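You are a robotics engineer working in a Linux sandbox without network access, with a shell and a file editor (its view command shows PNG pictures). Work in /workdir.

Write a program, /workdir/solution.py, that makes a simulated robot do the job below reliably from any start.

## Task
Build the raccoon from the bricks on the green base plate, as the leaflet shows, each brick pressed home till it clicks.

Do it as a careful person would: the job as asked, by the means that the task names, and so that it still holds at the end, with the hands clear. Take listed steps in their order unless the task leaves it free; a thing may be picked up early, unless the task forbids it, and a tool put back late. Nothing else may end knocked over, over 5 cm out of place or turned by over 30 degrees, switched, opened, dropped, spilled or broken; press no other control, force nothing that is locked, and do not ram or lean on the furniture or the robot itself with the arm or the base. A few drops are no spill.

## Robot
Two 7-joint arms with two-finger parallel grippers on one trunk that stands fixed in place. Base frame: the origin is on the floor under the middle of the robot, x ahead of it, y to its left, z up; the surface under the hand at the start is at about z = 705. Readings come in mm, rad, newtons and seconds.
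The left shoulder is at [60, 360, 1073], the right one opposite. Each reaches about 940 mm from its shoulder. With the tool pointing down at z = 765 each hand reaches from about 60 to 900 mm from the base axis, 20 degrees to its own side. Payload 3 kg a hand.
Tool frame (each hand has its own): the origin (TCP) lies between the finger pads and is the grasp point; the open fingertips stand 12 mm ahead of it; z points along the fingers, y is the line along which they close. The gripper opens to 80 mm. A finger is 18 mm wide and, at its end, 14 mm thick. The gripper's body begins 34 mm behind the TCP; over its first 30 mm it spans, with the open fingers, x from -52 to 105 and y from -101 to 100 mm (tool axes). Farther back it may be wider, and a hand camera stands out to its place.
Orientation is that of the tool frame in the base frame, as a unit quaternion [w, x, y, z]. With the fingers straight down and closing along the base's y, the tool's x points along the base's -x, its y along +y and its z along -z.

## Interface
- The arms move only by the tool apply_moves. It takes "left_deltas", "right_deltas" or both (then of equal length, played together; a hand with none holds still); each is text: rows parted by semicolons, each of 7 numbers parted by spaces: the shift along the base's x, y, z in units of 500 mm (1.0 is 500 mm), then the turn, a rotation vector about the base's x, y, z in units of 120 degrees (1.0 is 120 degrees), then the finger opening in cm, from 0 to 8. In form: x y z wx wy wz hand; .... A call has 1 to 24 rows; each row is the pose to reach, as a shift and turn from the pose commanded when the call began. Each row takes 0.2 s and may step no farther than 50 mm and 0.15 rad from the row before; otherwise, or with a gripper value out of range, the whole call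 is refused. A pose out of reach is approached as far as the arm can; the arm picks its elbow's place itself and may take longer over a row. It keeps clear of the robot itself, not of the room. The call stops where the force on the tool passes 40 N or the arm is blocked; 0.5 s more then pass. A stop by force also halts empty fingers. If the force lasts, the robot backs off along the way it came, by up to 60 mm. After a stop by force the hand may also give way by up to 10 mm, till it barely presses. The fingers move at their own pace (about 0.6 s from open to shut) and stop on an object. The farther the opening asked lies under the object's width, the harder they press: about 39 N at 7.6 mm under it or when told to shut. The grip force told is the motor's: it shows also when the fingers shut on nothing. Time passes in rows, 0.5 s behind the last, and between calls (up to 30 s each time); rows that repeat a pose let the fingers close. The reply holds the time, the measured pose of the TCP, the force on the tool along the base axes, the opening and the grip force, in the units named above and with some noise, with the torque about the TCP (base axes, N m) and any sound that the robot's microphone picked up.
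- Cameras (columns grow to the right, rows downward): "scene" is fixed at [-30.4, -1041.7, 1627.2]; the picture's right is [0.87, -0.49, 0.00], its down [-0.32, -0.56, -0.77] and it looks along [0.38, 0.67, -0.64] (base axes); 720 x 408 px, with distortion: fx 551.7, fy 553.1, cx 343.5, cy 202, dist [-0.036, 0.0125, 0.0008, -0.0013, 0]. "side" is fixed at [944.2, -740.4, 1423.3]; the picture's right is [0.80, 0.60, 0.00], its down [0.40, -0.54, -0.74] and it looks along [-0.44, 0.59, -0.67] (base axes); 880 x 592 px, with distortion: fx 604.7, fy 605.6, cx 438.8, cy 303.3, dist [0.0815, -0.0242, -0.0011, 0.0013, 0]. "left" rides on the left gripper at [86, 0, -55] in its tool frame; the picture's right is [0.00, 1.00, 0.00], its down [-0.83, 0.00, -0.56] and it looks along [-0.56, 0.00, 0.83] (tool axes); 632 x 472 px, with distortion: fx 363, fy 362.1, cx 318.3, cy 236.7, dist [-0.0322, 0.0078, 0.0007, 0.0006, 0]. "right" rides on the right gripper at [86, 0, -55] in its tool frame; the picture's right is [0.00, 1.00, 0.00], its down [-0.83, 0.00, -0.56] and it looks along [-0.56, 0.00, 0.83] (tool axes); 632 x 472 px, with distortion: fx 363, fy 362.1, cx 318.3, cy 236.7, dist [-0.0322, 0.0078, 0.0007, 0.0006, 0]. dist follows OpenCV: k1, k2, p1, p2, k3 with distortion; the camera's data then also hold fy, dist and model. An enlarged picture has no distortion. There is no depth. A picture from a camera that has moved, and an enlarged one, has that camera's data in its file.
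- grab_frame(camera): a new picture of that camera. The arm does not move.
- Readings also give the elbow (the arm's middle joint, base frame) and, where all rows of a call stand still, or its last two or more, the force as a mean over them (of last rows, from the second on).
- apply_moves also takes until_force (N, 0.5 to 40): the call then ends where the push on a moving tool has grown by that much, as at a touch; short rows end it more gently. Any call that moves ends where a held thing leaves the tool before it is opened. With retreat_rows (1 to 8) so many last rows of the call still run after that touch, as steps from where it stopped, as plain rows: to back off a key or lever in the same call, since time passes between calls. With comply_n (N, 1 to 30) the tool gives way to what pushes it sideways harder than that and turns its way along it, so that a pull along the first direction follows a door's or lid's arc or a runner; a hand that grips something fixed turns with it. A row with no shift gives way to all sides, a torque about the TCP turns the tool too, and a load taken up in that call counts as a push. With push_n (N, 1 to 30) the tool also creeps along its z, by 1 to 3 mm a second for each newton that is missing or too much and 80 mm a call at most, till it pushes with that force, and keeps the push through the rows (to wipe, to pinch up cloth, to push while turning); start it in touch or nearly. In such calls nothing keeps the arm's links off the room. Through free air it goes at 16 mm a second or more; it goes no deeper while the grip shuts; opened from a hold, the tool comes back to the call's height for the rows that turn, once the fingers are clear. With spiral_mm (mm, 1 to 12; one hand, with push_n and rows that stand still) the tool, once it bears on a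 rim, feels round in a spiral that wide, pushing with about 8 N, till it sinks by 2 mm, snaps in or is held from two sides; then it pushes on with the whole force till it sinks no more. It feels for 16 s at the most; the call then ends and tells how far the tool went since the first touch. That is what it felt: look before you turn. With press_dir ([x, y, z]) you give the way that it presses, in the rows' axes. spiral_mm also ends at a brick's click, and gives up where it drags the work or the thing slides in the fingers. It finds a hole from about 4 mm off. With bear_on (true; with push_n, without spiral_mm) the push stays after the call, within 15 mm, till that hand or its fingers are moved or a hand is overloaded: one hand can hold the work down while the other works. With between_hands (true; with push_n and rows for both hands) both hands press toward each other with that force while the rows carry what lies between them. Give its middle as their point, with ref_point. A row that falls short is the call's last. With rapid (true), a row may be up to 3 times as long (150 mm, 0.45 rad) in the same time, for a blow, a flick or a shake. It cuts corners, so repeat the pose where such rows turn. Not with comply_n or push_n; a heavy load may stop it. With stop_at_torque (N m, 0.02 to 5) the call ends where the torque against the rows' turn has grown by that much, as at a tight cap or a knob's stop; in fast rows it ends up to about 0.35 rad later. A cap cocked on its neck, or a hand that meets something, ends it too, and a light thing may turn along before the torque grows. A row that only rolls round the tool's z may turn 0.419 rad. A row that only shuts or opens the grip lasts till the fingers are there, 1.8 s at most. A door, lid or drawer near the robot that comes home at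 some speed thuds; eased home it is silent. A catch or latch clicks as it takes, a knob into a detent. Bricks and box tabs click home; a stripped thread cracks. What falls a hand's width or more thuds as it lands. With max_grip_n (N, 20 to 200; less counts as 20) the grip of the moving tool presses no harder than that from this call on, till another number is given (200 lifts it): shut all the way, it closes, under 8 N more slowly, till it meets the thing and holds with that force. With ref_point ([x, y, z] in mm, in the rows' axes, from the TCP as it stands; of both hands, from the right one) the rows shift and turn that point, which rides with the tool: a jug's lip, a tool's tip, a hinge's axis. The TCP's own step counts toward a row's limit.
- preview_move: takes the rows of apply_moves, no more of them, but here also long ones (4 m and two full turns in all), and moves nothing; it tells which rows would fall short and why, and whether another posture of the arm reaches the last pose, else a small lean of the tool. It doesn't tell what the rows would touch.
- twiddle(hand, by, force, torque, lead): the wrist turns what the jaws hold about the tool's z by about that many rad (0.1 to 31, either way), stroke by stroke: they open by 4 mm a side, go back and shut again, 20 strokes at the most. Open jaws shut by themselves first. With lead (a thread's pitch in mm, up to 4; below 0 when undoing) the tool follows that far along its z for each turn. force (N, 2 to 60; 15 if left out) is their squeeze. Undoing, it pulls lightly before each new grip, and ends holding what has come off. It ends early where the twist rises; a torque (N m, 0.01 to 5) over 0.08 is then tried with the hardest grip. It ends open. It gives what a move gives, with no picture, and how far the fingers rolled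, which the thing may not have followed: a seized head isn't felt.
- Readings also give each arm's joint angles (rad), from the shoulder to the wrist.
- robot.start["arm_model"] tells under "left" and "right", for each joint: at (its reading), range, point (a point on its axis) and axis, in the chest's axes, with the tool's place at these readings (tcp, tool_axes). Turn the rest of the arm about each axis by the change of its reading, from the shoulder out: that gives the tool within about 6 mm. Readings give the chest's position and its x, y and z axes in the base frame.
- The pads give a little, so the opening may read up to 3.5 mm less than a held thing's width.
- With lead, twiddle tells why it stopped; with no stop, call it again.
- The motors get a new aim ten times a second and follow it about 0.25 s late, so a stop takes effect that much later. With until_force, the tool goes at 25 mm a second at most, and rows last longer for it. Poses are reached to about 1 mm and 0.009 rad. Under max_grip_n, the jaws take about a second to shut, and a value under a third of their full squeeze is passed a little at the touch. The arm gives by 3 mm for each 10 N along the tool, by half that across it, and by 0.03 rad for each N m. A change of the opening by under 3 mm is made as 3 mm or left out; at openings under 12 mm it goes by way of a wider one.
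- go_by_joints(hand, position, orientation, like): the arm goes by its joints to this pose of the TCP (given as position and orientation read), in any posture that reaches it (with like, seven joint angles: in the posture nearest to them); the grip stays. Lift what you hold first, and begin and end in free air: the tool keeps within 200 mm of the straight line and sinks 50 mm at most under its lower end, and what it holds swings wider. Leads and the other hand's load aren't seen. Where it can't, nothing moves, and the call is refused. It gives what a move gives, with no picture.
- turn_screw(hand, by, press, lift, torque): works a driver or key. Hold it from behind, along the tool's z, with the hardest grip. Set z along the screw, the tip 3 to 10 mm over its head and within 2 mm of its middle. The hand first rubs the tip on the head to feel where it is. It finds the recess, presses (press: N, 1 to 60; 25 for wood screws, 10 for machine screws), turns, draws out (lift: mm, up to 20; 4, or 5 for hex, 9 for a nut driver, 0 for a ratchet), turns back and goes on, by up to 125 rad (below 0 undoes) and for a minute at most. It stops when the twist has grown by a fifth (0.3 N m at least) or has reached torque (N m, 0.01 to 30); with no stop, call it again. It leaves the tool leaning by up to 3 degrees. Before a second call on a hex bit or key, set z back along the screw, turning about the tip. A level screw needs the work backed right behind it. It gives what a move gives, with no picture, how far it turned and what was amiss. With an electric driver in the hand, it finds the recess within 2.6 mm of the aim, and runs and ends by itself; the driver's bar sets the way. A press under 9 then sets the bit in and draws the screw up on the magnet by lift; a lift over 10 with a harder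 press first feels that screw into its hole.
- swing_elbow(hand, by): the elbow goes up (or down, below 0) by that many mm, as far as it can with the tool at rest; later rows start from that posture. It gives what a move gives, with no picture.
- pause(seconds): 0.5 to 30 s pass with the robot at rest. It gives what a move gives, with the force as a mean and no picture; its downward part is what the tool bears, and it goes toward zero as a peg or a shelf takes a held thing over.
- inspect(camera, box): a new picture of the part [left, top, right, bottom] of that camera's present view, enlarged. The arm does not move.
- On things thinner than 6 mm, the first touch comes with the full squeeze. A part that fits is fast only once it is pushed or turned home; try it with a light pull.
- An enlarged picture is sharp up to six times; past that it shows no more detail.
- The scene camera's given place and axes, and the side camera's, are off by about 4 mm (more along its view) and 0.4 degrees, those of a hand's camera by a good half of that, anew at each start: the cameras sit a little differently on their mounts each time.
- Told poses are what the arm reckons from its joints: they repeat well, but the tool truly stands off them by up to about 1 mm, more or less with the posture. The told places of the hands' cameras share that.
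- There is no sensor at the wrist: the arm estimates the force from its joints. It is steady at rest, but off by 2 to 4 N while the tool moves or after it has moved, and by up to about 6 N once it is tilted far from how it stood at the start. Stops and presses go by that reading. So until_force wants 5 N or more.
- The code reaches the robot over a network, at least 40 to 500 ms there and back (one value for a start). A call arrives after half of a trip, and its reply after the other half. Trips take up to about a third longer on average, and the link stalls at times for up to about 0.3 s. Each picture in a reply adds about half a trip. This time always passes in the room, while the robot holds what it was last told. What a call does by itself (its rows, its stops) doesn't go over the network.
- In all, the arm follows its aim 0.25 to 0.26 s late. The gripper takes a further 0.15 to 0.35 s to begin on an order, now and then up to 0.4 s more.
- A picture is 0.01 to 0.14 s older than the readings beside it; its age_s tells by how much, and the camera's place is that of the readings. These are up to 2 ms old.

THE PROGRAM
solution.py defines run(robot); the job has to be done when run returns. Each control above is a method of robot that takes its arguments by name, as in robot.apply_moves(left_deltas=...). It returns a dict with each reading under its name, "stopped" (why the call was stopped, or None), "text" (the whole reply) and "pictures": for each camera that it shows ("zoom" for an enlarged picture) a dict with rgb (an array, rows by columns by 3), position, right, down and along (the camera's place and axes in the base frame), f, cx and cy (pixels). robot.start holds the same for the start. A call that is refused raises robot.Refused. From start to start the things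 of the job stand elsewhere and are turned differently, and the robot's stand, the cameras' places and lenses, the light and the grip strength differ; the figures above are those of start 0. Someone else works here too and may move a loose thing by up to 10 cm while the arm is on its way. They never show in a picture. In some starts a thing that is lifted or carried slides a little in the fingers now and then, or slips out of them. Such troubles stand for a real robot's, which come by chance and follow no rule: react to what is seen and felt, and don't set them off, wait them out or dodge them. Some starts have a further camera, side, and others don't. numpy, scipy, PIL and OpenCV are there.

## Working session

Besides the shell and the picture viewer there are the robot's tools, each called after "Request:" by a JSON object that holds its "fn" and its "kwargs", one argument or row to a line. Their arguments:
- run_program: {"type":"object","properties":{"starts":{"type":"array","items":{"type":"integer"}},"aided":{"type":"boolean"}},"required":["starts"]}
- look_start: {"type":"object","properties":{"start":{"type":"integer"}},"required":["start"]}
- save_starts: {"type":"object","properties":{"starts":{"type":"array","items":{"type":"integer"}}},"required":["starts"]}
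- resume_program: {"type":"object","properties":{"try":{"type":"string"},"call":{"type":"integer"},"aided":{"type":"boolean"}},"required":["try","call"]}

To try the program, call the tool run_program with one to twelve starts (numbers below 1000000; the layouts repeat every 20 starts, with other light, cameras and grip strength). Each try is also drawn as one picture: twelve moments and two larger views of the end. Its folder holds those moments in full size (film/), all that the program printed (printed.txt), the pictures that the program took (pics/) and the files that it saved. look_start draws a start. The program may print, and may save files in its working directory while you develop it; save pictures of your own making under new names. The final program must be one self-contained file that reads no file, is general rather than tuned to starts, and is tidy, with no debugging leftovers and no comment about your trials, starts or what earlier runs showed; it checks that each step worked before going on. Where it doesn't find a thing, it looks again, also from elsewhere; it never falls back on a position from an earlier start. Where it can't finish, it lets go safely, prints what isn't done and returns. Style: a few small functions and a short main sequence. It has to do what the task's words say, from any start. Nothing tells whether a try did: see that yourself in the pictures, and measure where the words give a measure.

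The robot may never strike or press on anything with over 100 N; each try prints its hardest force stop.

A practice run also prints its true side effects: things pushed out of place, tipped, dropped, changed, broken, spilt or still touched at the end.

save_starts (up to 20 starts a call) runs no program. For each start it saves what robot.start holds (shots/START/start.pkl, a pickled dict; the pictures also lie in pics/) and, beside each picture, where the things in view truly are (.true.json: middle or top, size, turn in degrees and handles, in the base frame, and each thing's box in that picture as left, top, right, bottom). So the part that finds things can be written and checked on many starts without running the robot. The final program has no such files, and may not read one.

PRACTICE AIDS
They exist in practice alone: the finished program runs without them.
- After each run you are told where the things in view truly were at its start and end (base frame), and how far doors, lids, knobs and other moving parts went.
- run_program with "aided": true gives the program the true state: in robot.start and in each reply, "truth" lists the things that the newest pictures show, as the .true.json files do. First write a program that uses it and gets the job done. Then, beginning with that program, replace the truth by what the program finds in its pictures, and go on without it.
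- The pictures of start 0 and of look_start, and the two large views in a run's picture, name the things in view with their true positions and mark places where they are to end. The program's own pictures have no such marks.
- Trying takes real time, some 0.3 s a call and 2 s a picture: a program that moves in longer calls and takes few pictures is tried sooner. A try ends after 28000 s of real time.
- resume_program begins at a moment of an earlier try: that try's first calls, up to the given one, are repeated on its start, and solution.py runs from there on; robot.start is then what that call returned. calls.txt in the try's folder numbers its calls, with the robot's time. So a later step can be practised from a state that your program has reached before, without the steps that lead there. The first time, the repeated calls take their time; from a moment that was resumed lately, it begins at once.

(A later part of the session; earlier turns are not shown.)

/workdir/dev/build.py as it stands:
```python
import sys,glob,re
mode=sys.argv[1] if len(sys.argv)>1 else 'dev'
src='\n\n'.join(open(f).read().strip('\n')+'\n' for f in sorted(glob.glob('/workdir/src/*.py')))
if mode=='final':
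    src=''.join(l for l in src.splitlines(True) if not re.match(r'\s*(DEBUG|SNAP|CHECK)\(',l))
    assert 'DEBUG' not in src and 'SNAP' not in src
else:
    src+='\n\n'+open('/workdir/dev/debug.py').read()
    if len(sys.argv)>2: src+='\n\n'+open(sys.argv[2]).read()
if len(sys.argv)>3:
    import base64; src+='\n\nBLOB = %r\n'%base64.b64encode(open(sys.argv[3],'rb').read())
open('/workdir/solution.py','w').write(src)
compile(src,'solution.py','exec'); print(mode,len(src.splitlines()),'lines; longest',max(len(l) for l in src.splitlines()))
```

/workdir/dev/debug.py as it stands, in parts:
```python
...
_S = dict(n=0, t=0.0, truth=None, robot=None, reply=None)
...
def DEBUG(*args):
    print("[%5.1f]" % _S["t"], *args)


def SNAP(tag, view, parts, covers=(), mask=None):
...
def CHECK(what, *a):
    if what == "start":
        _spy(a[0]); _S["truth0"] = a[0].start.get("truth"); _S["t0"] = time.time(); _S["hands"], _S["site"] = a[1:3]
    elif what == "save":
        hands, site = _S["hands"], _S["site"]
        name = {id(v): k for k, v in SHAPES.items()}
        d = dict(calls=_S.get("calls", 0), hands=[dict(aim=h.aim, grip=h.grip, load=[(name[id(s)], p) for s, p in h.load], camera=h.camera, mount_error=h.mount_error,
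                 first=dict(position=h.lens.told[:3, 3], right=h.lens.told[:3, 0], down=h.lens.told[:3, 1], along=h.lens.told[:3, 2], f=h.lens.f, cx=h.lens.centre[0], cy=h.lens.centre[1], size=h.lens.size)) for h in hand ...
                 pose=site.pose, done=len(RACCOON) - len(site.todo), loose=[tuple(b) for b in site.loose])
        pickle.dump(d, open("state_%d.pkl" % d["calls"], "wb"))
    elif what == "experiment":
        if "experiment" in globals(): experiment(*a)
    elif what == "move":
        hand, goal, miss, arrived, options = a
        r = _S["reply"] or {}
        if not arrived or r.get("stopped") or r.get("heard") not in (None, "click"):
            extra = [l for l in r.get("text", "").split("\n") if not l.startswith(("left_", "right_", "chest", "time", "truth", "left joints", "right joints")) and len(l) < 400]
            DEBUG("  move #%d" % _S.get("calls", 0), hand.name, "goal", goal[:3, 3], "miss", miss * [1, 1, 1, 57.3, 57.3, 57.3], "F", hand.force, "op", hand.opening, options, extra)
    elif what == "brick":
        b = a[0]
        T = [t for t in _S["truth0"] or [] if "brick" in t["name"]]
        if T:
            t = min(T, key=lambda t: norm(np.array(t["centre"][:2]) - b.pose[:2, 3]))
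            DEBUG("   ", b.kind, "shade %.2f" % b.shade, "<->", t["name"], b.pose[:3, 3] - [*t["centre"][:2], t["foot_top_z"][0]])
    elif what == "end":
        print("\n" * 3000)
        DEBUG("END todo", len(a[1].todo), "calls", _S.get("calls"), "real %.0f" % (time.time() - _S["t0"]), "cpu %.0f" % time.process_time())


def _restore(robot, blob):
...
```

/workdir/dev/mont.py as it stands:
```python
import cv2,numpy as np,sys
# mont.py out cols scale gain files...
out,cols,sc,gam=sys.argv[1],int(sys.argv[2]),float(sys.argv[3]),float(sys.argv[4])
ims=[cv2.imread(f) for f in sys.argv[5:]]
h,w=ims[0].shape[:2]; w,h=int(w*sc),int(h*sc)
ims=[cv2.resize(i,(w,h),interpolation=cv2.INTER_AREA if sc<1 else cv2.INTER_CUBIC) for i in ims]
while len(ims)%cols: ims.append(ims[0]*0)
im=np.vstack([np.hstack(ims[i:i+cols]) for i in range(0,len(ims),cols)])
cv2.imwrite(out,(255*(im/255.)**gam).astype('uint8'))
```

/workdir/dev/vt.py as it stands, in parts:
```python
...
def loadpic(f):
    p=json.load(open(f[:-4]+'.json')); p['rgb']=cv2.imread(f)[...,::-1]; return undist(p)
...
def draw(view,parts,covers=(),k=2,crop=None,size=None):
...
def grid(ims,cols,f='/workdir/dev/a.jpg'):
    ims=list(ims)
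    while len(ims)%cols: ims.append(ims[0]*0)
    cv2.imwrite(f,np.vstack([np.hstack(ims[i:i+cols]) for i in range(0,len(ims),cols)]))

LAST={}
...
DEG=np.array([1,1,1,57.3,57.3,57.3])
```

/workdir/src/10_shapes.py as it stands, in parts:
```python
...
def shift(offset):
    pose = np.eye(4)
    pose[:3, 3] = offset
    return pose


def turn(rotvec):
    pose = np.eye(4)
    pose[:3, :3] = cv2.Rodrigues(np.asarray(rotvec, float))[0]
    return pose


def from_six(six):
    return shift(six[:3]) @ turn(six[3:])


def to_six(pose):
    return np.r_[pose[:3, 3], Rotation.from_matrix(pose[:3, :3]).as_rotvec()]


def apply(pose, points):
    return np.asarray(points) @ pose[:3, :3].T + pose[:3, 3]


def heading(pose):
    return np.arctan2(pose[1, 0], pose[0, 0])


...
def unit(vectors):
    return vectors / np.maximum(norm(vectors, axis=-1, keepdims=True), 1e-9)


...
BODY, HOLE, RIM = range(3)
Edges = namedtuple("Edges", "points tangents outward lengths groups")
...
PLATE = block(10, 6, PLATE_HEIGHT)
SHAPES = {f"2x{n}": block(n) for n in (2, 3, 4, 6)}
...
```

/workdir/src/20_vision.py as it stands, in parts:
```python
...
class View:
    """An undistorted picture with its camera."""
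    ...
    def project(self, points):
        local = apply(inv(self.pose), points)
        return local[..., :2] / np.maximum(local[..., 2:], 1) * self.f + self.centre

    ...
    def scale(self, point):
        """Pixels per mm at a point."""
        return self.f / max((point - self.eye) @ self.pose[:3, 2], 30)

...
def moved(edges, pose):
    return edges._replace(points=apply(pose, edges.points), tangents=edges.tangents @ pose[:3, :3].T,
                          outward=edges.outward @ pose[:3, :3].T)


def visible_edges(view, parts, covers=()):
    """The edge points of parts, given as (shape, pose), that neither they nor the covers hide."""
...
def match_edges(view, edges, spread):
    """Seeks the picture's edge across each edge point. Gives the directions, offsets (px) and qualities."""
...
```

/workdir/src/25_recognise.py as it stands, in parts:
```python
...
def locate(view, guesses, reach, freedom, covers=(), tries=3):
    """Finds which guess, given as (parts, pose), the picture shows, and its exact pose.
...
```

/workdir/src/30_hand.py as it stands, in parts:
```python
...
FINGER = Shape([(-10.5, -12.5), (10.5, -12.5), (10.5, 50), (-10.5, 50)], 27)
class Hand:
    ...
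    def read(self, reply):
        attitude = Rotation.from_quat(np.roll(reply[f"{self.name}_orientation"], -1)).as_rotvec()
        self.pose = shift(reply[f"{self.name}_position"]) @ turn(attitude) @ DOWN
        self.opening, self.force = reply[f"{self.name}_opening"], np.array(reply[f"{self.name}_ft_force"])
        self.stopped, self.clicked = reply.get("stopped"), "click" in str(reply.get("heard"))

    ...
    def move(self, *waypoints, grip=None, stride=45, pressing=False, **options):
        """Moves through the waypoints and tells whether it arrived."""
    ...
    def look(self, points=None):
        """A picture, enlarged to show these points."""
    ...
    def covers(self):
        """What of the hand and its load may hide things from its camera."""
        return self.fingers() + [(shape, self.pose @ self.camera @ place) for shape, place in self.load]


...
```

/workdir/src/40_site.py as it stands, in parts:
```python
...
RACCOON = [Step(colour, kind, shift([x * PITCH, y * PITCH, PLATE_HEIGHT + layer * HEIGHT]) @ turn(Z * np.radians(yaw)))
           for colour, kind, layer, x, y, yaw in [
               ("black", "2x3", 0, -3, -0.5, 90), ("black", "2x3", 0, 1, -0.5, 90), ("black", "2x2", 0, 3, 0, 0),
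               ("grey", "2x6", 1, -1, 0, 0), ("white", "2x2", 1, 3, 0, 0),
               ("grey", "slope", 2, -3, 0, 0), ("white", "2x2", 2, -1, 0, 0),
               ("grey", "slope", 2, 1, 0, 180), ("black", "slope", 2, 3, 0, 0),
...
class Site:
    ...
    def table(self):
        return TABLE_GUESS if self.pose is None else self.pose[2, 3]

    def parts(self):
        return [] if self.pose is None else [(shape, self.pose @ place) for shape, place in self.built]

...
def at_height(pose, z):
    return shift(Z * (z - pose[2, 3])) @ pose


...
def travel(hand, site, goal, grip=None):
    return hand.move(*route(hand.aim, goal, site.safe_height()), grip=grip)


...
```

```bash
cd /workdir; grep -v '^$' runs/013_start3/printed.txt | grep -v -E 'recognise|<->|hover|plan|touch F|VERIFY' | cut -c1-200
```

```text
[ 26.1] calibrate left 4 [-1.42  0.38 -7.72 -0.    0.    0.    0.65 -0.15  7.92 -0.  ] worst 1.5
[ 58.9] calibrate right 4 [-1.21  0.88 -1.5  -0.   -0.    0.    0.61 -0.99  1.57 -0.  ] worst 1.1
[ 98.2]   PROBE black 2x3 0 [ 0.2   0.09  3.16  0.48  0.14 -0.16] F [-1.3  1.5  8.5] held [  0.91  -0.68 -20.62]
[100.0]   press F [-2.3  2.2 11. ] click False
[101.0]   press F [-3.9  3.4 15.5] click False
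[101.9]   press F [-2.1  3.1 13.8] click False
[102.8]   press F [-2.6  3.5 15.2] click True
[102.8]   SEATED black 2x3 True [ 0.24  0.06  0.12  0.37  0.07 -0.17] held [  0.82  -0.97 -20.34]
[122.9] load q 0.92 moved [ 0.64  0.97 -2.1   0.07 -0.    0.07]
[130.2]   PROBE black 2x3 0 [-0.11  0.06  3.3   0.11 -0.05 -0.04] F [-0.7 -0.5  9.4] held [ -0.29  -0.63 -23.2 ]
[131.9]   press F [-2.1 -2.  14.2] click False
[132.8]   press F [-2.9 -2.8 16.7] click False
[133.7]   press F [-3.8 -3.9 19.5] click False
[134.6]   press F [-3.5 -3.3 18.6] click True
[134.6]   SEATED black 2x3 True [-0.08  0.07  0.18  0.17 -0.03 -0.06] held [ -0.11  -0.68 -22.93]
[156.8]   PROBE black 2x2 0 [-0.45 -0.13  2.79  0.    0.26  0.06] F [-1.3 -2.   8.7] held [  0.26  -0.29 -20.18]
[158.5]   press F [-2.  -2.8 11.2] click False
[159.4]   press F [-1.4 -2.1  9.9] click True
[159.4]   SEATED black 2x2 True [-0.42 -0.13  0.2   0.01  0.22  0.03] held [  0.39  -0.43 -20.09]
[175.8] load q 0.87 moved [ 0.26  1.17  0.89 -0.12  0.16  0.01]
[183.2]   PROBE grey 2x6 0 [-0.14 -0.09  3.2   0.03  0.13 -0.04] F [-1.3 -1.8  9.7] held [  1.11  -0.47 -19.64]
[184.9]   press F [-2.2 -2.6 12.2] click False
[185.8]   press F [-2.9 -3.3 14.5] click False
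[186.7]   press F [-4.1 -4.4 18.4] click False
[187.6]   press F [-4.4 -4.8 20.2] click False
[188.5]   press F [-4.1 -4.4 22.4] click False
[189.5]   press F [-3.2 -3.8 20.8] click True
[189.5]   SEATED grey 2x6 True [-0.19 -0.06 -0.02 -0.06  0.25 -0.04] held [  1.12  -0.48 -19.53]
[215.0]   move #177 left goal [442.1   44.2  748.74] miss [ 0.1  -0.11  4.16  0.26 -0.15  0.07] F [-2.5  2.5  9.8] op 30.8 {} ['heard: pop']
[215.0]   PROBE white 2x2 0 [-0.6  -0.01  2.64 -0.18 -0.05 -0.02] F [-2.5  2.5  9.8] held [  0.23   0.11 -20.5 ]
[216.7]   press F [-2.3  1.8  8.2] click False
[217.6]   move #181 left goal [442.1   44.2  745.74] miss [ 0.69 -0.43  4.36  0.14 -0.15  0.07] F [-3.4  2.  11. ] op 30.8 {} ['heard: click, click']
[217.6]   press F [-3.4  2.  11. ] click True
[217.6]   SEATED white 2x2 True [-0.31 -0.05 -0.07 -0.02  0.04 -0.01] held [ -0.31  -0.01 -20.17]
[243.3]   PROBE grey slope 0 [-0.98 -0.04  1.85 -0.11 -0.   -0.11] F [1.1 0.4 4.6] held [  3.05  -0.41 -20.28]
[244.9]   press F [-0.7 -1.3  8.3] click False
[245.8]   press F [-1.5 -1.6  9.3] click False
[246.7]   press F [-1.6 -1.8  9.8] click False
[247.6]   press F [-2.2 -2.5 12.5] click False
[248.6]   press F [-3.3 -3.4 16.9] click True
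[248.6]   SEATED grey slope True [-0.76 -0.04 -0.61  0.02 -0.73 -0.16] held [  2.83  -0.48 -20.4 ]
[275.8]   PROBE white 2x2 0 [-0.05 -0.17  3.24 -0.08  0.27  0.09] F [-1.6  3.   8.9] held [ -0.26   0.11 -20.51]
[277.6]   press F [-1.3  2.5 10.9] click False
[278.5]   press F [-1.1  1.6 10.9] click True
[278.5]   SEATED white 2x2 True [-0.13 -0.2   0.56 -0.06  0.39  0.1 ] held [  0.01   0.27 -20.18]
[298.9] load q 0.87 moved [ 0.2  -0.99 -2.35 -0.09 -0.32  0.07]
[298.9]   plate moved [-0.89  1.04  2.22  0.01 -0.04 -0.04]
[307.0]   PROBE grey slope 0 [ 0.34  0.24  2.74  0.35  0.1  -0.02] F [1.5 0.  5.8] held [ -2.01  -0.34 -22.34]
[308.8]   press F [ 0.2 -1.3 10.1] click False
[309.7]   press F [ 0.2 -1.   9.7] click False
[310.6]   press F [ 0.3 -1.2 10.6] click False
[311.5]   press F [-0.4 -1.8 13.3] click False
[312.4]   press F [-1.2 -2.9 17.3] click True
[312.4]   SEATED grey slope True [ 0.38  0.32 -0.32  0.32  0.67  0.1 ] held [ -2.45  -0.38 -22.16]
[329.1] load q 0.90 moved [-0.36  1.04 -0.31 -0.03 -1.35 -0.03]
[336.3]   PROBE black slope 0 [-0.26 -0.32  3.05 -0.13 -0.05 -0.02] F [-2.3 -2.8 10.5] held [  4.59  -0.41 -20.39]
[338.0]   press F [-3.  -3.8 15.5] click False
[338.9]   press F [-2.3 -3.3 17.3] click False
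[339.8]   press F [-3.2 -4.7 22. ] click False
[340.7]   press F [-4.1 -5.4 25. ] click False
[341.6]   press F [-5.1 -6.3 29.4] click False
[342.7]   press F [-5.5 -6.6 31.7] click False
[343.6]   press F [-5.  -6.4 31.8] click False
[343.6] load q 0.90 moved [ 0.57  0.02  2.18  0.04 -0.42  0.04]
[343.6]   SEATED black slope False [-0.38 -0.48  3.1  -0.16 -0.45 -0.14] held [  3.68  -0.28 -18.22]
Not done: no click
[347.6] END todo 5 calls 301 real 521 cpu 27
```

```bash
cd /workdir/runs/013_start3; ls s*load.jpg | tr '\n' ' '; L=$(ls s*load.jpg); A=$(echo "$L" | sed -n '12p;24p;28p;32p;36p'); cd ../013_start0;  B=$(ls s*load.jpg | sed -n '24p'); python3 ../../dev/mont.py /workdir/dev/a.jpg 3 1 1 $(for a in $A; do echo ../013_start3/$a; done) $B
```

```text
s033_load.jpg s035_load.jpg s037_load.jpg s039_load.jpg s043_load.jpg s045_load.jpg s047_load.jpg s049_load.jpg s053_load.jpg s055_load.jpg s057_load.jpg s059_load.jpg s063_load.jpg s065_load.jpg s067_load.jpg s069_load.jpg s073_load.jpg s075_load.jpg s077_load.jpg s079_load.jpg s083_load.jpg s085_load.jpg s087_load.jpg s089_load.jpg s093_load.jpg s095_load.jpg s097_load.jpg s099_load.jpg s103_load.jpg s105_load.jpg s107_load.jpg s109_load.jpg s113_load.jpg s115_load.jpg s117_load.jpg s119_load.jpg 
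```

View /workdir/dev/a.jpg

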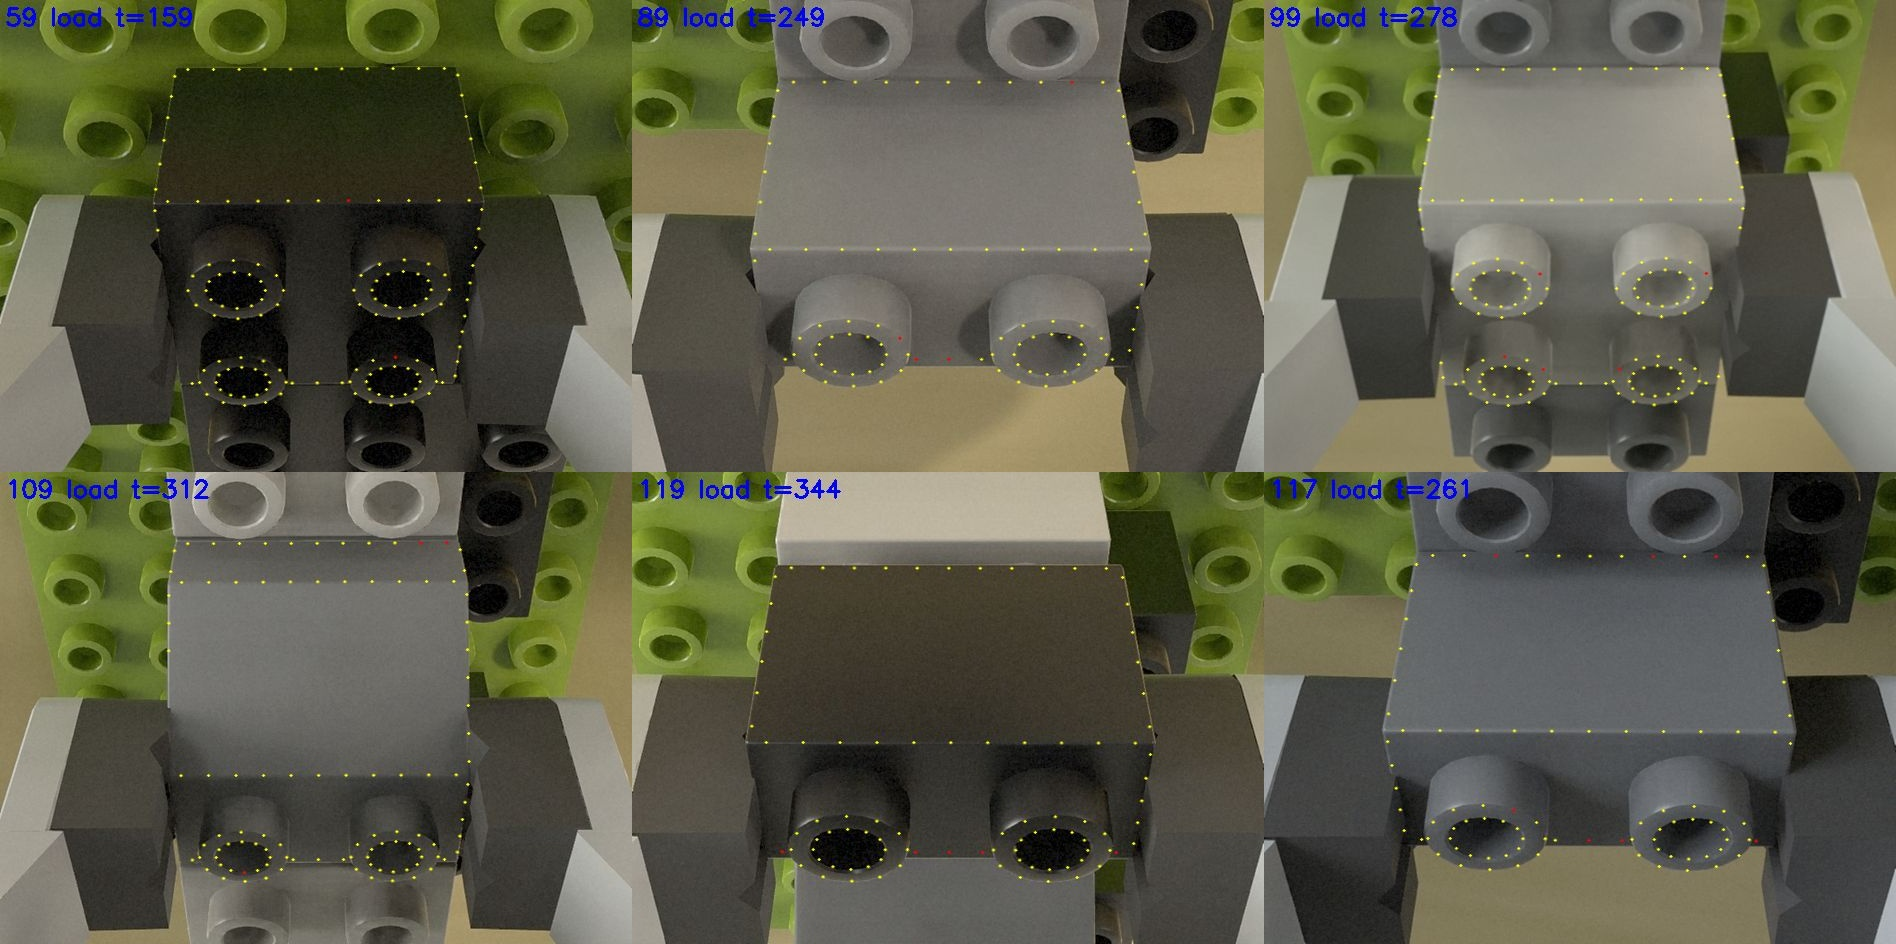

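```bash
cd /workdir; cat > dev/seated.py <<'E'
# collects (load picture, plate picture, step) of bricks that have just clicked, from run 013
exec(open('/workdir/dev/vt.py').read())
for f in ('30_hand','40_site'): exec(open(f'/workdir/src/{f}.py').read())
import re,os
D=[]
for run in ('013_start0','013_start3'):
    snaps=sorted(glob.glob(f'runs/{run}/s*_*.jpg')); zooms=sorted(glob.glob(f'runs/{run}/pics/*zoom.png')); print(len(snaps),len(zooms))
    tags=[re.search(r's\d+_(\w+)\.jpg',s).group(1) for s in snaps]
    states=sorted((pickle.load(open(f,'rb')) for f in glob.glob(f'runs/{run}/state_*.pkl')),key=lambda d:d['calls'])
    hov=[i for i,t in enumerate(tags) if t=='hover']
    hands=re.findall(r'plan \w+ \w+ (\w+)',open(f'runs/{run}/printed.txt').read())
    for k in range(8):
        i=hov[k]+7; h=states[k]['hands'][hands[k]=='right']
        D.append(dict(run=run,k=k,a=loadpic(zooms[i]),b=loadpic(zooms[i+1]),c=loadpic(zooms[i+2]),M=h['mount_error'],pose=states[k+1]['pose'],camera=h['camera']))
pickle.dump(D,open('dev/seated.pkl','wb'))
E
python3 dev/seated.py
cat > dev/t10.py <<'E'
exec(open('/workdir/dev/vt.py').read())
for f in ('30_hand','40_site'): exec(open(f'/workdir/src/{f}.py').read())
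D=pickle.load(open('dev/seated.pkl','rb'))
obs=[];poses=[]
for j,d in enumerate(D):
    k=d['k']; st=RACCOON[k]; S=SHAPES[st.kind]; built=[(PLATE,np.eye(4))]+[(SHAPES[s.kind],s.pose) for s in RACCOON[:k]]
    vb=View(d['b'],d['M']); va=View(d['a'],d['M']); va.pose=vb.pose; va.eye=vb.eye
    H=vb.pose@inv(d['camera']); fing=[(FINGER,H@shift(Y*s*29)) for s in (1,-1)]
    f=locate(vb,[(built,d['pose'])],4,[5,5,5,.02,.02,.05],fing+[(S,d['pose']@st.pose)]); P=f.pose; poses.append(P)
    g=locate(va,[([(S,np.eye(4))],P@st.pose)],3,[4,2,4,.005,.1,.005],fing)
    fl=np.sign((inv(H)@g.pose)[0,0])
    print(d['run'],st.colour,st.kind,fl,'q %.2f %.2f'%(f.quality,g.quality),to_six(inv(P@st.pose)@g.pose)*DEG*[fl,fl,1,fl,fl,1],LAST['align'][0][6:])
    allp=built+[(S,st.pose)]
    for vi,v in enumerate((va,vb)):
      for i,(sh,pl) in enumerate(allp):
        Q=g.pose if i==len(built) else P@pl
        e=visible_edges(v,[(sh,Q)],fing+[(a,P@b) for n,(a,b) in enumerate(allp) if n!=i])
        if len(e.points)<3: continue
        ac,off,q=match_edges(v,e,max(.9,.35*v.scale(Q[:3,3]))); ok=q>.45
        obs.append(dict(k=j,v=v,vi=vi,plate=i==0,slope=sh is SHAPES['slope'],pl=pl,layer=round((pl[2,3]-6)/19.2),e=moved(Edges(*(x[ok] for x in e)),inv(Q)),px=(v.project(e.points)+ac*off[:,None])[ok],ac=ac[ok],sc=v.scale(Q[:3,3])))
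if len(sys.argv)>1:
  from scipy.sparse import lil_matrix
  names='b_foot b_top b_side b_holez b_rimz b_hole b_rim p_foot p_side p_holez p_rimz p_hole p_rim ridge lip layer du dv'.split(); N=len(names)
  def res(x,split=False):
    p=dict(zip(names,x)); out=[]
    for o in obs:
        e=o['e']; pts=e.points.copy(); g=e.groups; c='p_' if o['plate'] else 'b_'; b=g==BODY
        pts[b,:2]+=np.round(e.outward[b,:2]*.7)*p[c+'side']
        pts[b&(e.outward[:,2]<-.5),2]+=p[c+'foot']
        if not o['plate']: pts[b&(e.outward[:,2]>.5),2]+=p['b_top']; pts[:,2]+=o['layer']*p['layer']
        if o['slope']:
            w=np.clip((e.points[:,0]+15.85)/16,0,1); on=b&(e.outward[:,2]>.5)&(e.points[:,0]<.4)
            pts[on,0]+=p['ridge']*w[on]; pts[on,2]+=p['lip']*(1-w[on])
        for G,n in ((HOLE,'hole'),(RIM,'rim')): pts[g==G]+=e.outward[g==G]*p[c+n]+Z*p[c+n+'z']
        P=poses[o['k']]@from_six(x[N+6*o['k']:][:6])@o['pl']
        out.append(((o['v'].project(apply(P,pts))+[p['du'],p['dv']]-o['px'])*o['ac']).sum(1)/o['sc'])
    return out if split else np.concatenate(out+[x[:N]*.02])
  x0=np.zeros(N+6*len(D)); n=[len(a) for a in res(x0,True)]; sp=lil_matrix((sum(n)+N,len(x0)),dtype=int); sp[:,:N]=1
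  for o,a,b in zip(obs,np.cumsum([0]+n),np.cumsum(n)): sp[a:b,N+6*o['k']:N+6*o['k']+6]=1
  r=least_squares(res,x0,loss='soft_l1',f_scale=.08,x_scale='jac',jac_sparsity=sp,max_nfev=40)
  print({n:round(float(a),3) for n,a in zip(names,r.x)}, np.median(abs(r.fun)))
E
time python3 dev/t10.py fit
```

```text
149 150
121 122
013_start0 black 2x3 -1.0 q 0.93 0.85 [-0.23 -0.02  0.45 -0.17 -0.13  0.07] [-0.06  0.07 -0.1 ]
013_start0 black 2x3 1.0 q 0.87 0.80 [ 0.16 -0.15 -0.2   0.26  0.06 -0.2 ] [0.03 0.04 0.02]
013_start0 black 2x2 -1.0 q 0.87 0.80 [-0.17  0.11  0.39 -0.12  0.02 -0.03] [-0.02  0.04 -0.04]
013_start0 grey 2x6 -1.0 q 0.83 0.83 [ 0.02 -0.08 -0.1   0.07 -0.37  0.05] [ 0.03 -0.03  0.03]
013_start0 white 2x2 1.0 q 0.93 0.70 [ 0.33  0.01 -0.29  0.12  0.    0.1 ] [ 0.09  0.   -0.01]
013_start0 grey slope -1.0 q 0.92 0.86 [ 1.57 -0.06 -2.37  0.08  0.43 -0.09] [0.24 0.04 0.04]
013_start0 white 2x2 -1.0 q 0.89 0.76 [ 0.7  -0.08 -0.4  -0.06  0.08  0.03] [ 0.18 -0.03  0.02]
013_start0 grey slope 1.0 q 0.86 0.75 [ 0.25 -0.05 -0.4  -0.04  0.36 -0.  ] [ 0.1  -0.    0.01]
013_start3 black 2x3 1.0 q 0.91 0.75 [ 0.25 -0.1   0.04  0.29  0.16 -0.07] [ 0.01  0.02 -0.21]
013_start3 black 2x3 -1.0 q 0.93 0.81 [ 0.27 -0.09 -0.29 -0.12  0.32  0.03] [ 0.01  0.01 -0.02]
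013_start3 black 2x2 -1.0 q 0.87 0.80 [ 0.52  0.04 -0.01 -0.04 -0.13 -0.02] [ 0.11  0.07 -0.02]
013_start3 grey 2x6 -1.0 q 0.84 0.85 [ 0.2   0.07 -0.38  0.11 -0.16 -0.02] [ 0.07 -0.01  0.03]
013_start3 white 2x2 -1.0 q 0.78 0.76 [ 0.55 -0.18 -0.37  0.16  0.08  0.09] [ 0.17 -0.02  0.02]
013_start3 grey slope -1.0 q 0.93 0.91 [ 1.31 -0.02 -1.24  0.02  0.48 -0.02] [0.25 0.05 0.06]
013_start3 white 2x2 -1.0 q 0.87 0.73 [ 0.31 -0.02 -0.02  0.07 -0.23  0.14] [ 0.17 -0.08 -0.03]
013_start3 grey slope 1.0 q 0.87 0.81 [ 0.44  0.16 -0.7   0.17  0.04 -0.11] [0.12 0.05 0.  ]
{'b_foot': 0.068, 'b_top': 0.284, 'b_side': -0.039, 'b_holez': 0.201, 'b_rimz': 0.152, 'b_hole': 0.019, 'b_rim': -0.009, 'p_foot': -0.045, 'p_side': 0.002, 'p_holez': 0.053, 'p_rimz': 0.024, 'p_hole': 0.028, 'p_rim': 0.009, 'ridge': -0.016, 'lip': 0.279, 'layer': -0.135, 'du': -0.165, 'dv': -0.247} 0.10109578129040259
real	0m6.682s
user	0m7.065s
sys	0m0.484s
```

```bash
cd /workdir; python3 - <<'E'
s=open('dev/debug.py').read()
s=s.replace('''    print("[%5.1f]" % _S["t"], *args)
''','''    with open("log.txt", "a") as f:
        print("[%5.1f]" % _S["t"], *args, file=f)
''')
s=s.replace('''        print("\\n" * 3000)
''','')
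open('dev/debug.py','w').write(s)
E
ls runs/013_start0/state*; tail -2 runs/013_start0/calls.txt; awk '$2>312 && $2<317' runs/013_start0/calls.txt
cat > dev/e4.py <<'E'
def run(robot):
    hands, site = _restore(robot, BLOB)
    hand = hands[1]
    hand.move(grip=80)
    out = []
    u = heading(site.pose)
    for yaw, lean, targets in ((np.pi / 2, -0.35, (-48, 16)), (np.pi / 2, 0.2, (-48, 16)), (np.pi, 0, (16,)), (0, 0, (-48,)), (0, 0.5, (-48,)), (np.pi, 0.5, (16,))):
        for t in targets:
            p = apply(site.pose, [t, 0, 55])
            goal = shift(p) @ turn(Z * (u + yaw)) @ turn(Y * lean) @ shift(-apply(hand.camera, 135 * unit(Z - 0.3 * Y)))
            if goal[2, 3] < site.table() + 95: goal = at_height(goal, site.table() + 95)
            travel(hand, site, goal)
            for r in (30, 70):
                v = hand.look(p + r * np.array([X, Y, Z, -X, -Y, -Z]))
                SNAP("orbit", v, site.parts(), hand.covers())
                out.append(dict(told=v.told, pose=v.pose, f=v.f, centre=v.centre, rgb=np.uint8(v.rgb), hand=hand.pose))
    pickle.dump(dict(out=out, pose=site.pose), open("orbit.pkl", "wb"))
E
```

```text
runs/013_start0/state_108.pkl
runs/013_start0/state_137.pkl
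runs/013_start0/state_162.pkl
runs/013_start0/state_189.pkl
runs/013_start0/state_216.pkl
runs/013_start0/state_247.pkl
runs/013_start0/state_272.pkl
runs/013_start0/state_297.pkl
runs/013_start0/state_82.pkl
325 339.8 s apply_moves
326 340.0 s inspect
296 312.9 s apply_moves
297 313.1 s inspect
298 313.6 s preview_move
299 316.4 s apply_moves
300 316.5 s inspect
```

```bash
cd /workdir; python3 dev/build.py dev dev/e4.py runs/013_start0/state_297.pkl; sed -n 1,84p runs/013_start0/calls.txt | awk '{printf "%s:%s:%s ", $1,$2,substr($4,1,3)}'
```

```text
dev 904 lines; longest 4346
1:2.4:app 2:2.6:pre 3:5.3:app 4:5.5:ins 5:5.8:pre 6:5.9:pre 7:8.3:app 8:8.5:ins 9:11.6:app 10:11.8:ins 11:15.9:app 12:16.0:ins 13:19.1:app 14:19.3:ins 15:23.1:app 16:23.3:ins 17:23.9:pre 18:28.9:app 19:30.2:app 20:30.3:ins 21:30.6:ins 22:31.1:ins 23:31.7:ins 24:32.2:ins 25:32.8:ins 26:33.4:ins 27:34.0:ins 28:34.6:ins 29:35.3:ins 30:35.9:ins 31:36.5:ins 32:37.1:ins 33:37.8:ins 34:38.4:ins 35:39.1:ins 36:39.7:ins 37:40.3:ins 38:40.9:ins 39:41.5:ins 40:42.2:ins 41:42.8:ins 42:43.5:ins 43:44.5:ins 44:45.4:ins 45:46.2:ins 46:47.1:ins 47:47.8:ins 48:48.6:ins 49:49.5:ins 50:50.4:ins 51:51.2:ins 52:51.9:ins 53:52.6:ins 54:53.2:ins 55:53.9:ins 56:54.8:ins 57:55.6:ins 58:56.1:ins 59:56.9:ins 60:59.9:app 61:62.5:app 62:62.6:ins 63:66.7:app 64:66.9:ins 65:70.0:app 66:70.1:ins 67:74.0:app 68:74.2:ins 69:74.8:pre 70:79.9:app 71:80.9:app 72:81.0:ins 73:81.3:ins 74:82.1:ins 75:82.9:ins 76:83.7:ins 77:84.5:ins 78:85.2:ins 79:86.0:ins 80:86.8:ins 81:87.6:ins 82:91.0:app 83:91.2:pre 84:95.0:app 
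```

Request:
{"fn": "resume_program", "kwargs": {
  "try": "013_start0",
  "call": 297
}}

```text
start 0: the program ran to its end; ended at 346 s after 27 calls; force stops 1, the hardest at 40 N; side effects: none; picture: runs/014_start0/film.png
truly, at the start (base frame, mm): light green base plate middle [500.0, -199.0, 710.0], turned -160.0 degrees; black two-by-three brick middle [535.0, 159.0, 723.0], turned 101.0 degrees; black two-by-three brick middle [597.0, -432.0, 723.0], turned -176.0 degrees; black two-by-two brick middle [596.0, -369.0, 723.0], turned 94.0 degrees; grey two-by-six brick middle [526.0, -401.0, 723.0], turned 92.0 degrees; white two-by-two brick middle [617.0, 107.0, 723.0], turned 95.0 degrees; white two-by-two brick middle [586.0, 278.0, 723.0], turned 96.0 degrees; grey two-by-two sloped brick middle [606.0, -514.0, 723.0], turned -161.0 degrees; grey two-by-two sloped brick middle [445.0, -568.0, 723.0], turned 147.0 degrees; black two-by-two sloped brick middle [468.0, 120.0, 723.0], turned 101.0 degrees; white two-by-four brick middle [518.0, 250.0, 723.0], turned -79.0 degrees; black two-by-six brick middle [452.0, 229.0, 723.0], turned -81.0 degrees; grey two-by-four brick middle [598.0, 193.0, 723.0], turned 100.0 degrees; black two-by-two sloped brick middle [553.0, -538.0, 723.0], turned -105.0 degrees; black two-by-two sloped brick middle [434.0, -357.0, 723.0], turned -19.0 degrees; wooden play tray middle [539.0, 172.0, 712.0], turned -81.0 degrees
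truly, at the end (base frame, mm): light green base plate middle [502.0, -201.0, 710.0], turned -160.0 degrees; black two-by-three brick middle [484.0, -199.0, 723.0], turned 110.0 degrees; black two-by-three brick middle [544.0, -177.0, 723.0], turned -70.0 degrees; black two-by-two brick middle [456.0, -218.0, 723.0], turned 110.0 degrees; grey two-by-six brick middle [517.0, -196.0, 742.0], turned 20.0 degrees; white two-by-two brick middle [517.0, -196.0, 762.0], turned 20.0 degrees; white two-by-two brick middle [457.0, -218.0, 742.0], turned 20.0 degrees; grey two-by-two sloped brick middle [487.0, -207.0, 761.0], turned -160.0 degrees; grey two-by-two sloped brick middle [547.0, -185.0, 761.0], turned 20.0 degrees; black two-by-two sloped brick middle [468.0, 120.0, 723.0], turned 101.0 degrees; white two-by-four brick middle [518.0, 250.0, 723.0], turned -79.0 degrees; black two-by-six brick middle [452.0, 229.0, 723.0], turned -81.0 degrees; grey two-by-four brick middle [598.0, 193.0, 723.0], turned 100.0 degrees; black two-by-two sloped brick middle [553.0, -537.0, 723.0], turned -104.0 degrees; black two-by-two sloped brick middle [434.0, -356.0, 723.0], turned -19.0 degrees; left birch drawer middle [531.0, -156.0, 591.0], slid to 0.0 (shut 0.0, open 304.0)
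truly, parts that move: left birch drawer slides from 0 (shut) to 304 (open) mm: 0 at the start, 0 to 0 on the way, 0 at the end
```

```bash
cd /workdir; python3 dev/mont.py dev/a.jpg 3 1 1 runs/014_start0/s00{1,2,3}_orbit.jpg runs/014_start0/s009_orbit.jpg runs/014_start0/s011_orbit.jpg $(ls runs/013_start0/*wide.jpg | head -1)
```

```text
(no output)
```

View /workdir/dev/a.jpg

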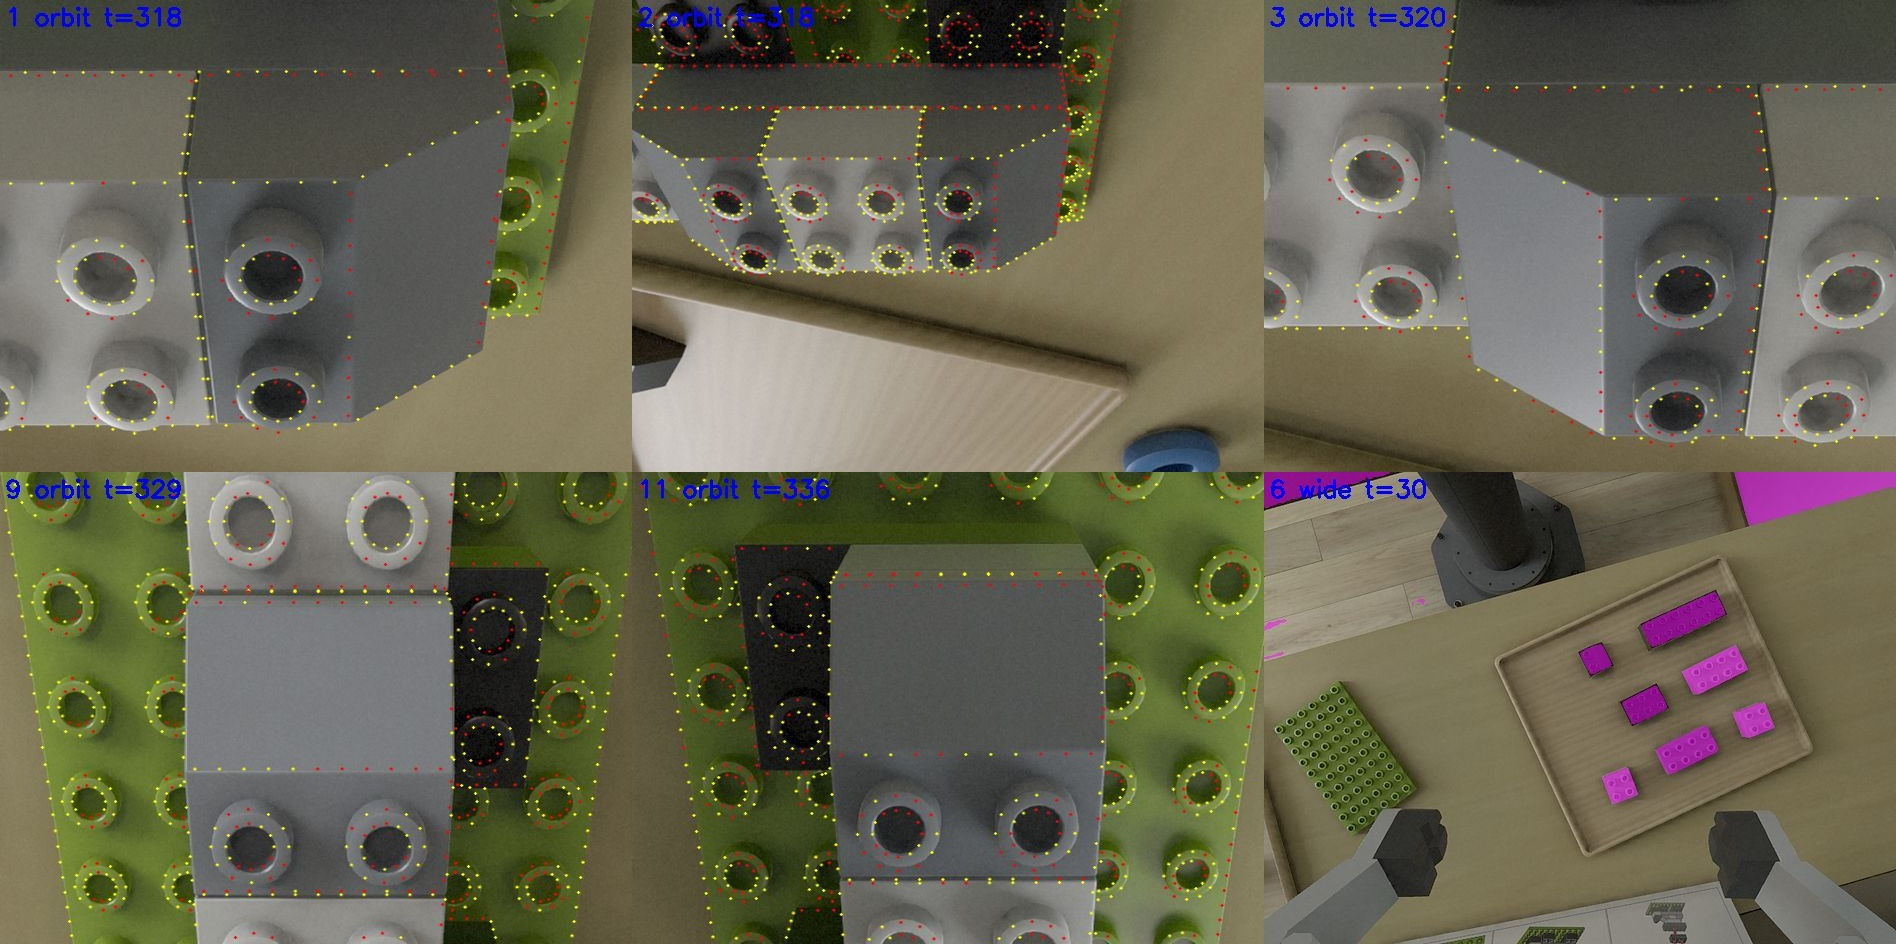

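```bash
cd /workdir; cat > dev/t11.py <<'E'
exec(open('/workdir/dev/vt.py').read())
for f in ('30_hand','40_site'): exec(open(f'/workdir/src/{f}.py').read())
O=pickle.load(open('runs/014_start0/orbit.pkl','rb'))
allp=[(PLATE,np.eye(4))]+[(SHAPES[s.kind],s.pose) for s in RACCOON[:8]]
obs=[];poses=[];ims=[]
for j,o in enumerate(O['out']):
    T=o['pose']; v=View(dict(position=T[:3,3],right=T[:3,0],down=T[:3,1],along=T[:3,2],f=o['f'],cx=o['centre'][0],cy=o['centre'][1],rgb=o['rgb']))
    fing=[(FINGER,o['hand']@shift(Y*s*53.5)) for s in (1,-1)]
    f=locate(v,[(allp,O['pose'])],3,[5,5,5,.02,.02,.05],fing); P=f.pose; poses.append(P); print('%.2f'%f.quality,end=' ')
    for i,(sh,pl) in enumerate(allp):
        Q=P@pl; e=visible_edges(v,[(sh,Q)],fing+[(a,P@b) for n,(a,b) in enumerate(allp) if n!=i])
        if len(e.points)<3: continue
        ac,off,q=match_edges(v,e,max(.9,.45*v.scale(Q[:3,3]))); ok=q>.35
        loc=moved(e,inv(Q))
        # leave out joints between bricks
        pw=apply(pl,loc.points+loc.outward*[.6,.6,0]*1+Z*np.where(loc.outward[:,2]>.5,-.7,0)[:,None])
        for n,(a,b) in enumerate(allp):
            if n!=i and n>0:
                l=apply(inv(b),pw); ok&=~(((l@a.normals.T-a.limits).max(1)<.1)&(loc.groups==BODY))
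        if i>3: ok&=~((loc.outward[:,2]<-.5))
        obs.append(dict(k=j,v=v,plate=i==0,slope=sh is SHAPES['slope'],pl=pl,layer=round((pl[2,3]-6)/19.2),e=Edges(*(x[ok] for x in loc)),px=(v.project(e.points)+ac*off[:,None])[ok],ac=ac[ok],sc=v.scale(Q[:3,3])))
    if j in (0,2,4,6,8,10): ims.append(draw(v,[(a,P@b) for a,b in allp],fing,k=1))
grid(ims,3)
from scipy.sparse import lil_matrix
names='b_foot b_top b_side b_holez b_rimz b_hole b_rim p_foot p_side p_holez p_rimz p_hole p_rim ridge lip layer s_studx s_studz du dv'.split(); N=len(names)
def res(x,split=False):
    p=dict(zip(names,x)); out=[]
    for o in obs:
        e=o['e']; pts=e.points.copy(); g=e.groups; c='p_' if o['plate'] else 'b_'; b=g==BODY
        pts[b,:2]+=np.round(e.outward[b,:2]*.7)*p[c+'side']
        pts[b&(e.outward[:,2]<-.5),2]+=p[c+'foot']
        if not o['plate']: pts[b&(e.outward[:,2]>.5),2]+=p['b_top']; pts[:,2]+=o['layer']*p['layer']
        if o['slope']:
            w=np.clip((e.points[:,0]+15.85)/16,0,1); on=b&(e.outward[:,2]>.5)&(e.points[:,0]<.4)
            pts[on,0]+=p['ridge']*w[on]; pts[on,2]+=p['lip']*(1-w[on]); pts[~b]+=[p['s_studx'],0,p['s_studz']]
        for G,n in ((HOLE,'hole'),(RIM,'rim')): pts[g==G]+=e.outward[g==G]*p[c+n]+Z*p[c+n+'z']
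        P=poses[o['k']]@from_six(x[N+6*o['k']:][:6])@o['pl']
        out.append(((o['v'].project(apply(P,pts))-o['px'])*o['ac']).sum(1)/o['sc'])
    return out if split else np.concatenate(out+[x[:N]*.02])
x0=np.zeros(N+6*len(poses))
r=least_squares(res,x0,loss='soft_l1',f_scale=.08,x_scale='jac',max_nfev=25)
sd=np.sqrt(np.diag(inv(r.jac.T@r.jac)))*.1
print(); print([(n,round(float(a),2),round(float(b),2)) for n,a,b in zip(names,r.x,sd)], np.median(abs(r.fun)))
E
time python3 dev/t11.py
```

```text
0.83 0.76 0.87 0.77 0.86 0.83 0.87 0.84 0.87 0.80 0.86 0.82 0.87 0.84 0.87 0.84 
[('b_foot', -0.05, 0.08), ('b_top', 0.11, 0.06), ('b_side', 0.05, 0.0), ('b_holez', -0.0, 0.06), ('b_rimz', -0.03, 0.06), ('b_hole', 0.05, 0.0), ('b_rim', 0.02, 0.0), ('p_foot', 0.0, 5.0), ('p_side', 0.04, 0.02), ('p_holez', 0.16, 0.05), ('p_rimz', 0.1, 0.05), ('p_hole', 0.04, 0.0), ('p_rim', 0.01, 0.0), ('ridge', 0.0, 0.01), ('lip', 0.22, 0.04), ('layer', 0.06, 0.01), ('s_studx', -0.02, 0.01), ('s_studz', -0.16, 0.01), ('du', 0.0, 5.0), ('dv', 0.0, 5.0)] 0.07017296233808991
real	0m10.299s
user	0m11.404s
sys	0m0.288s
```

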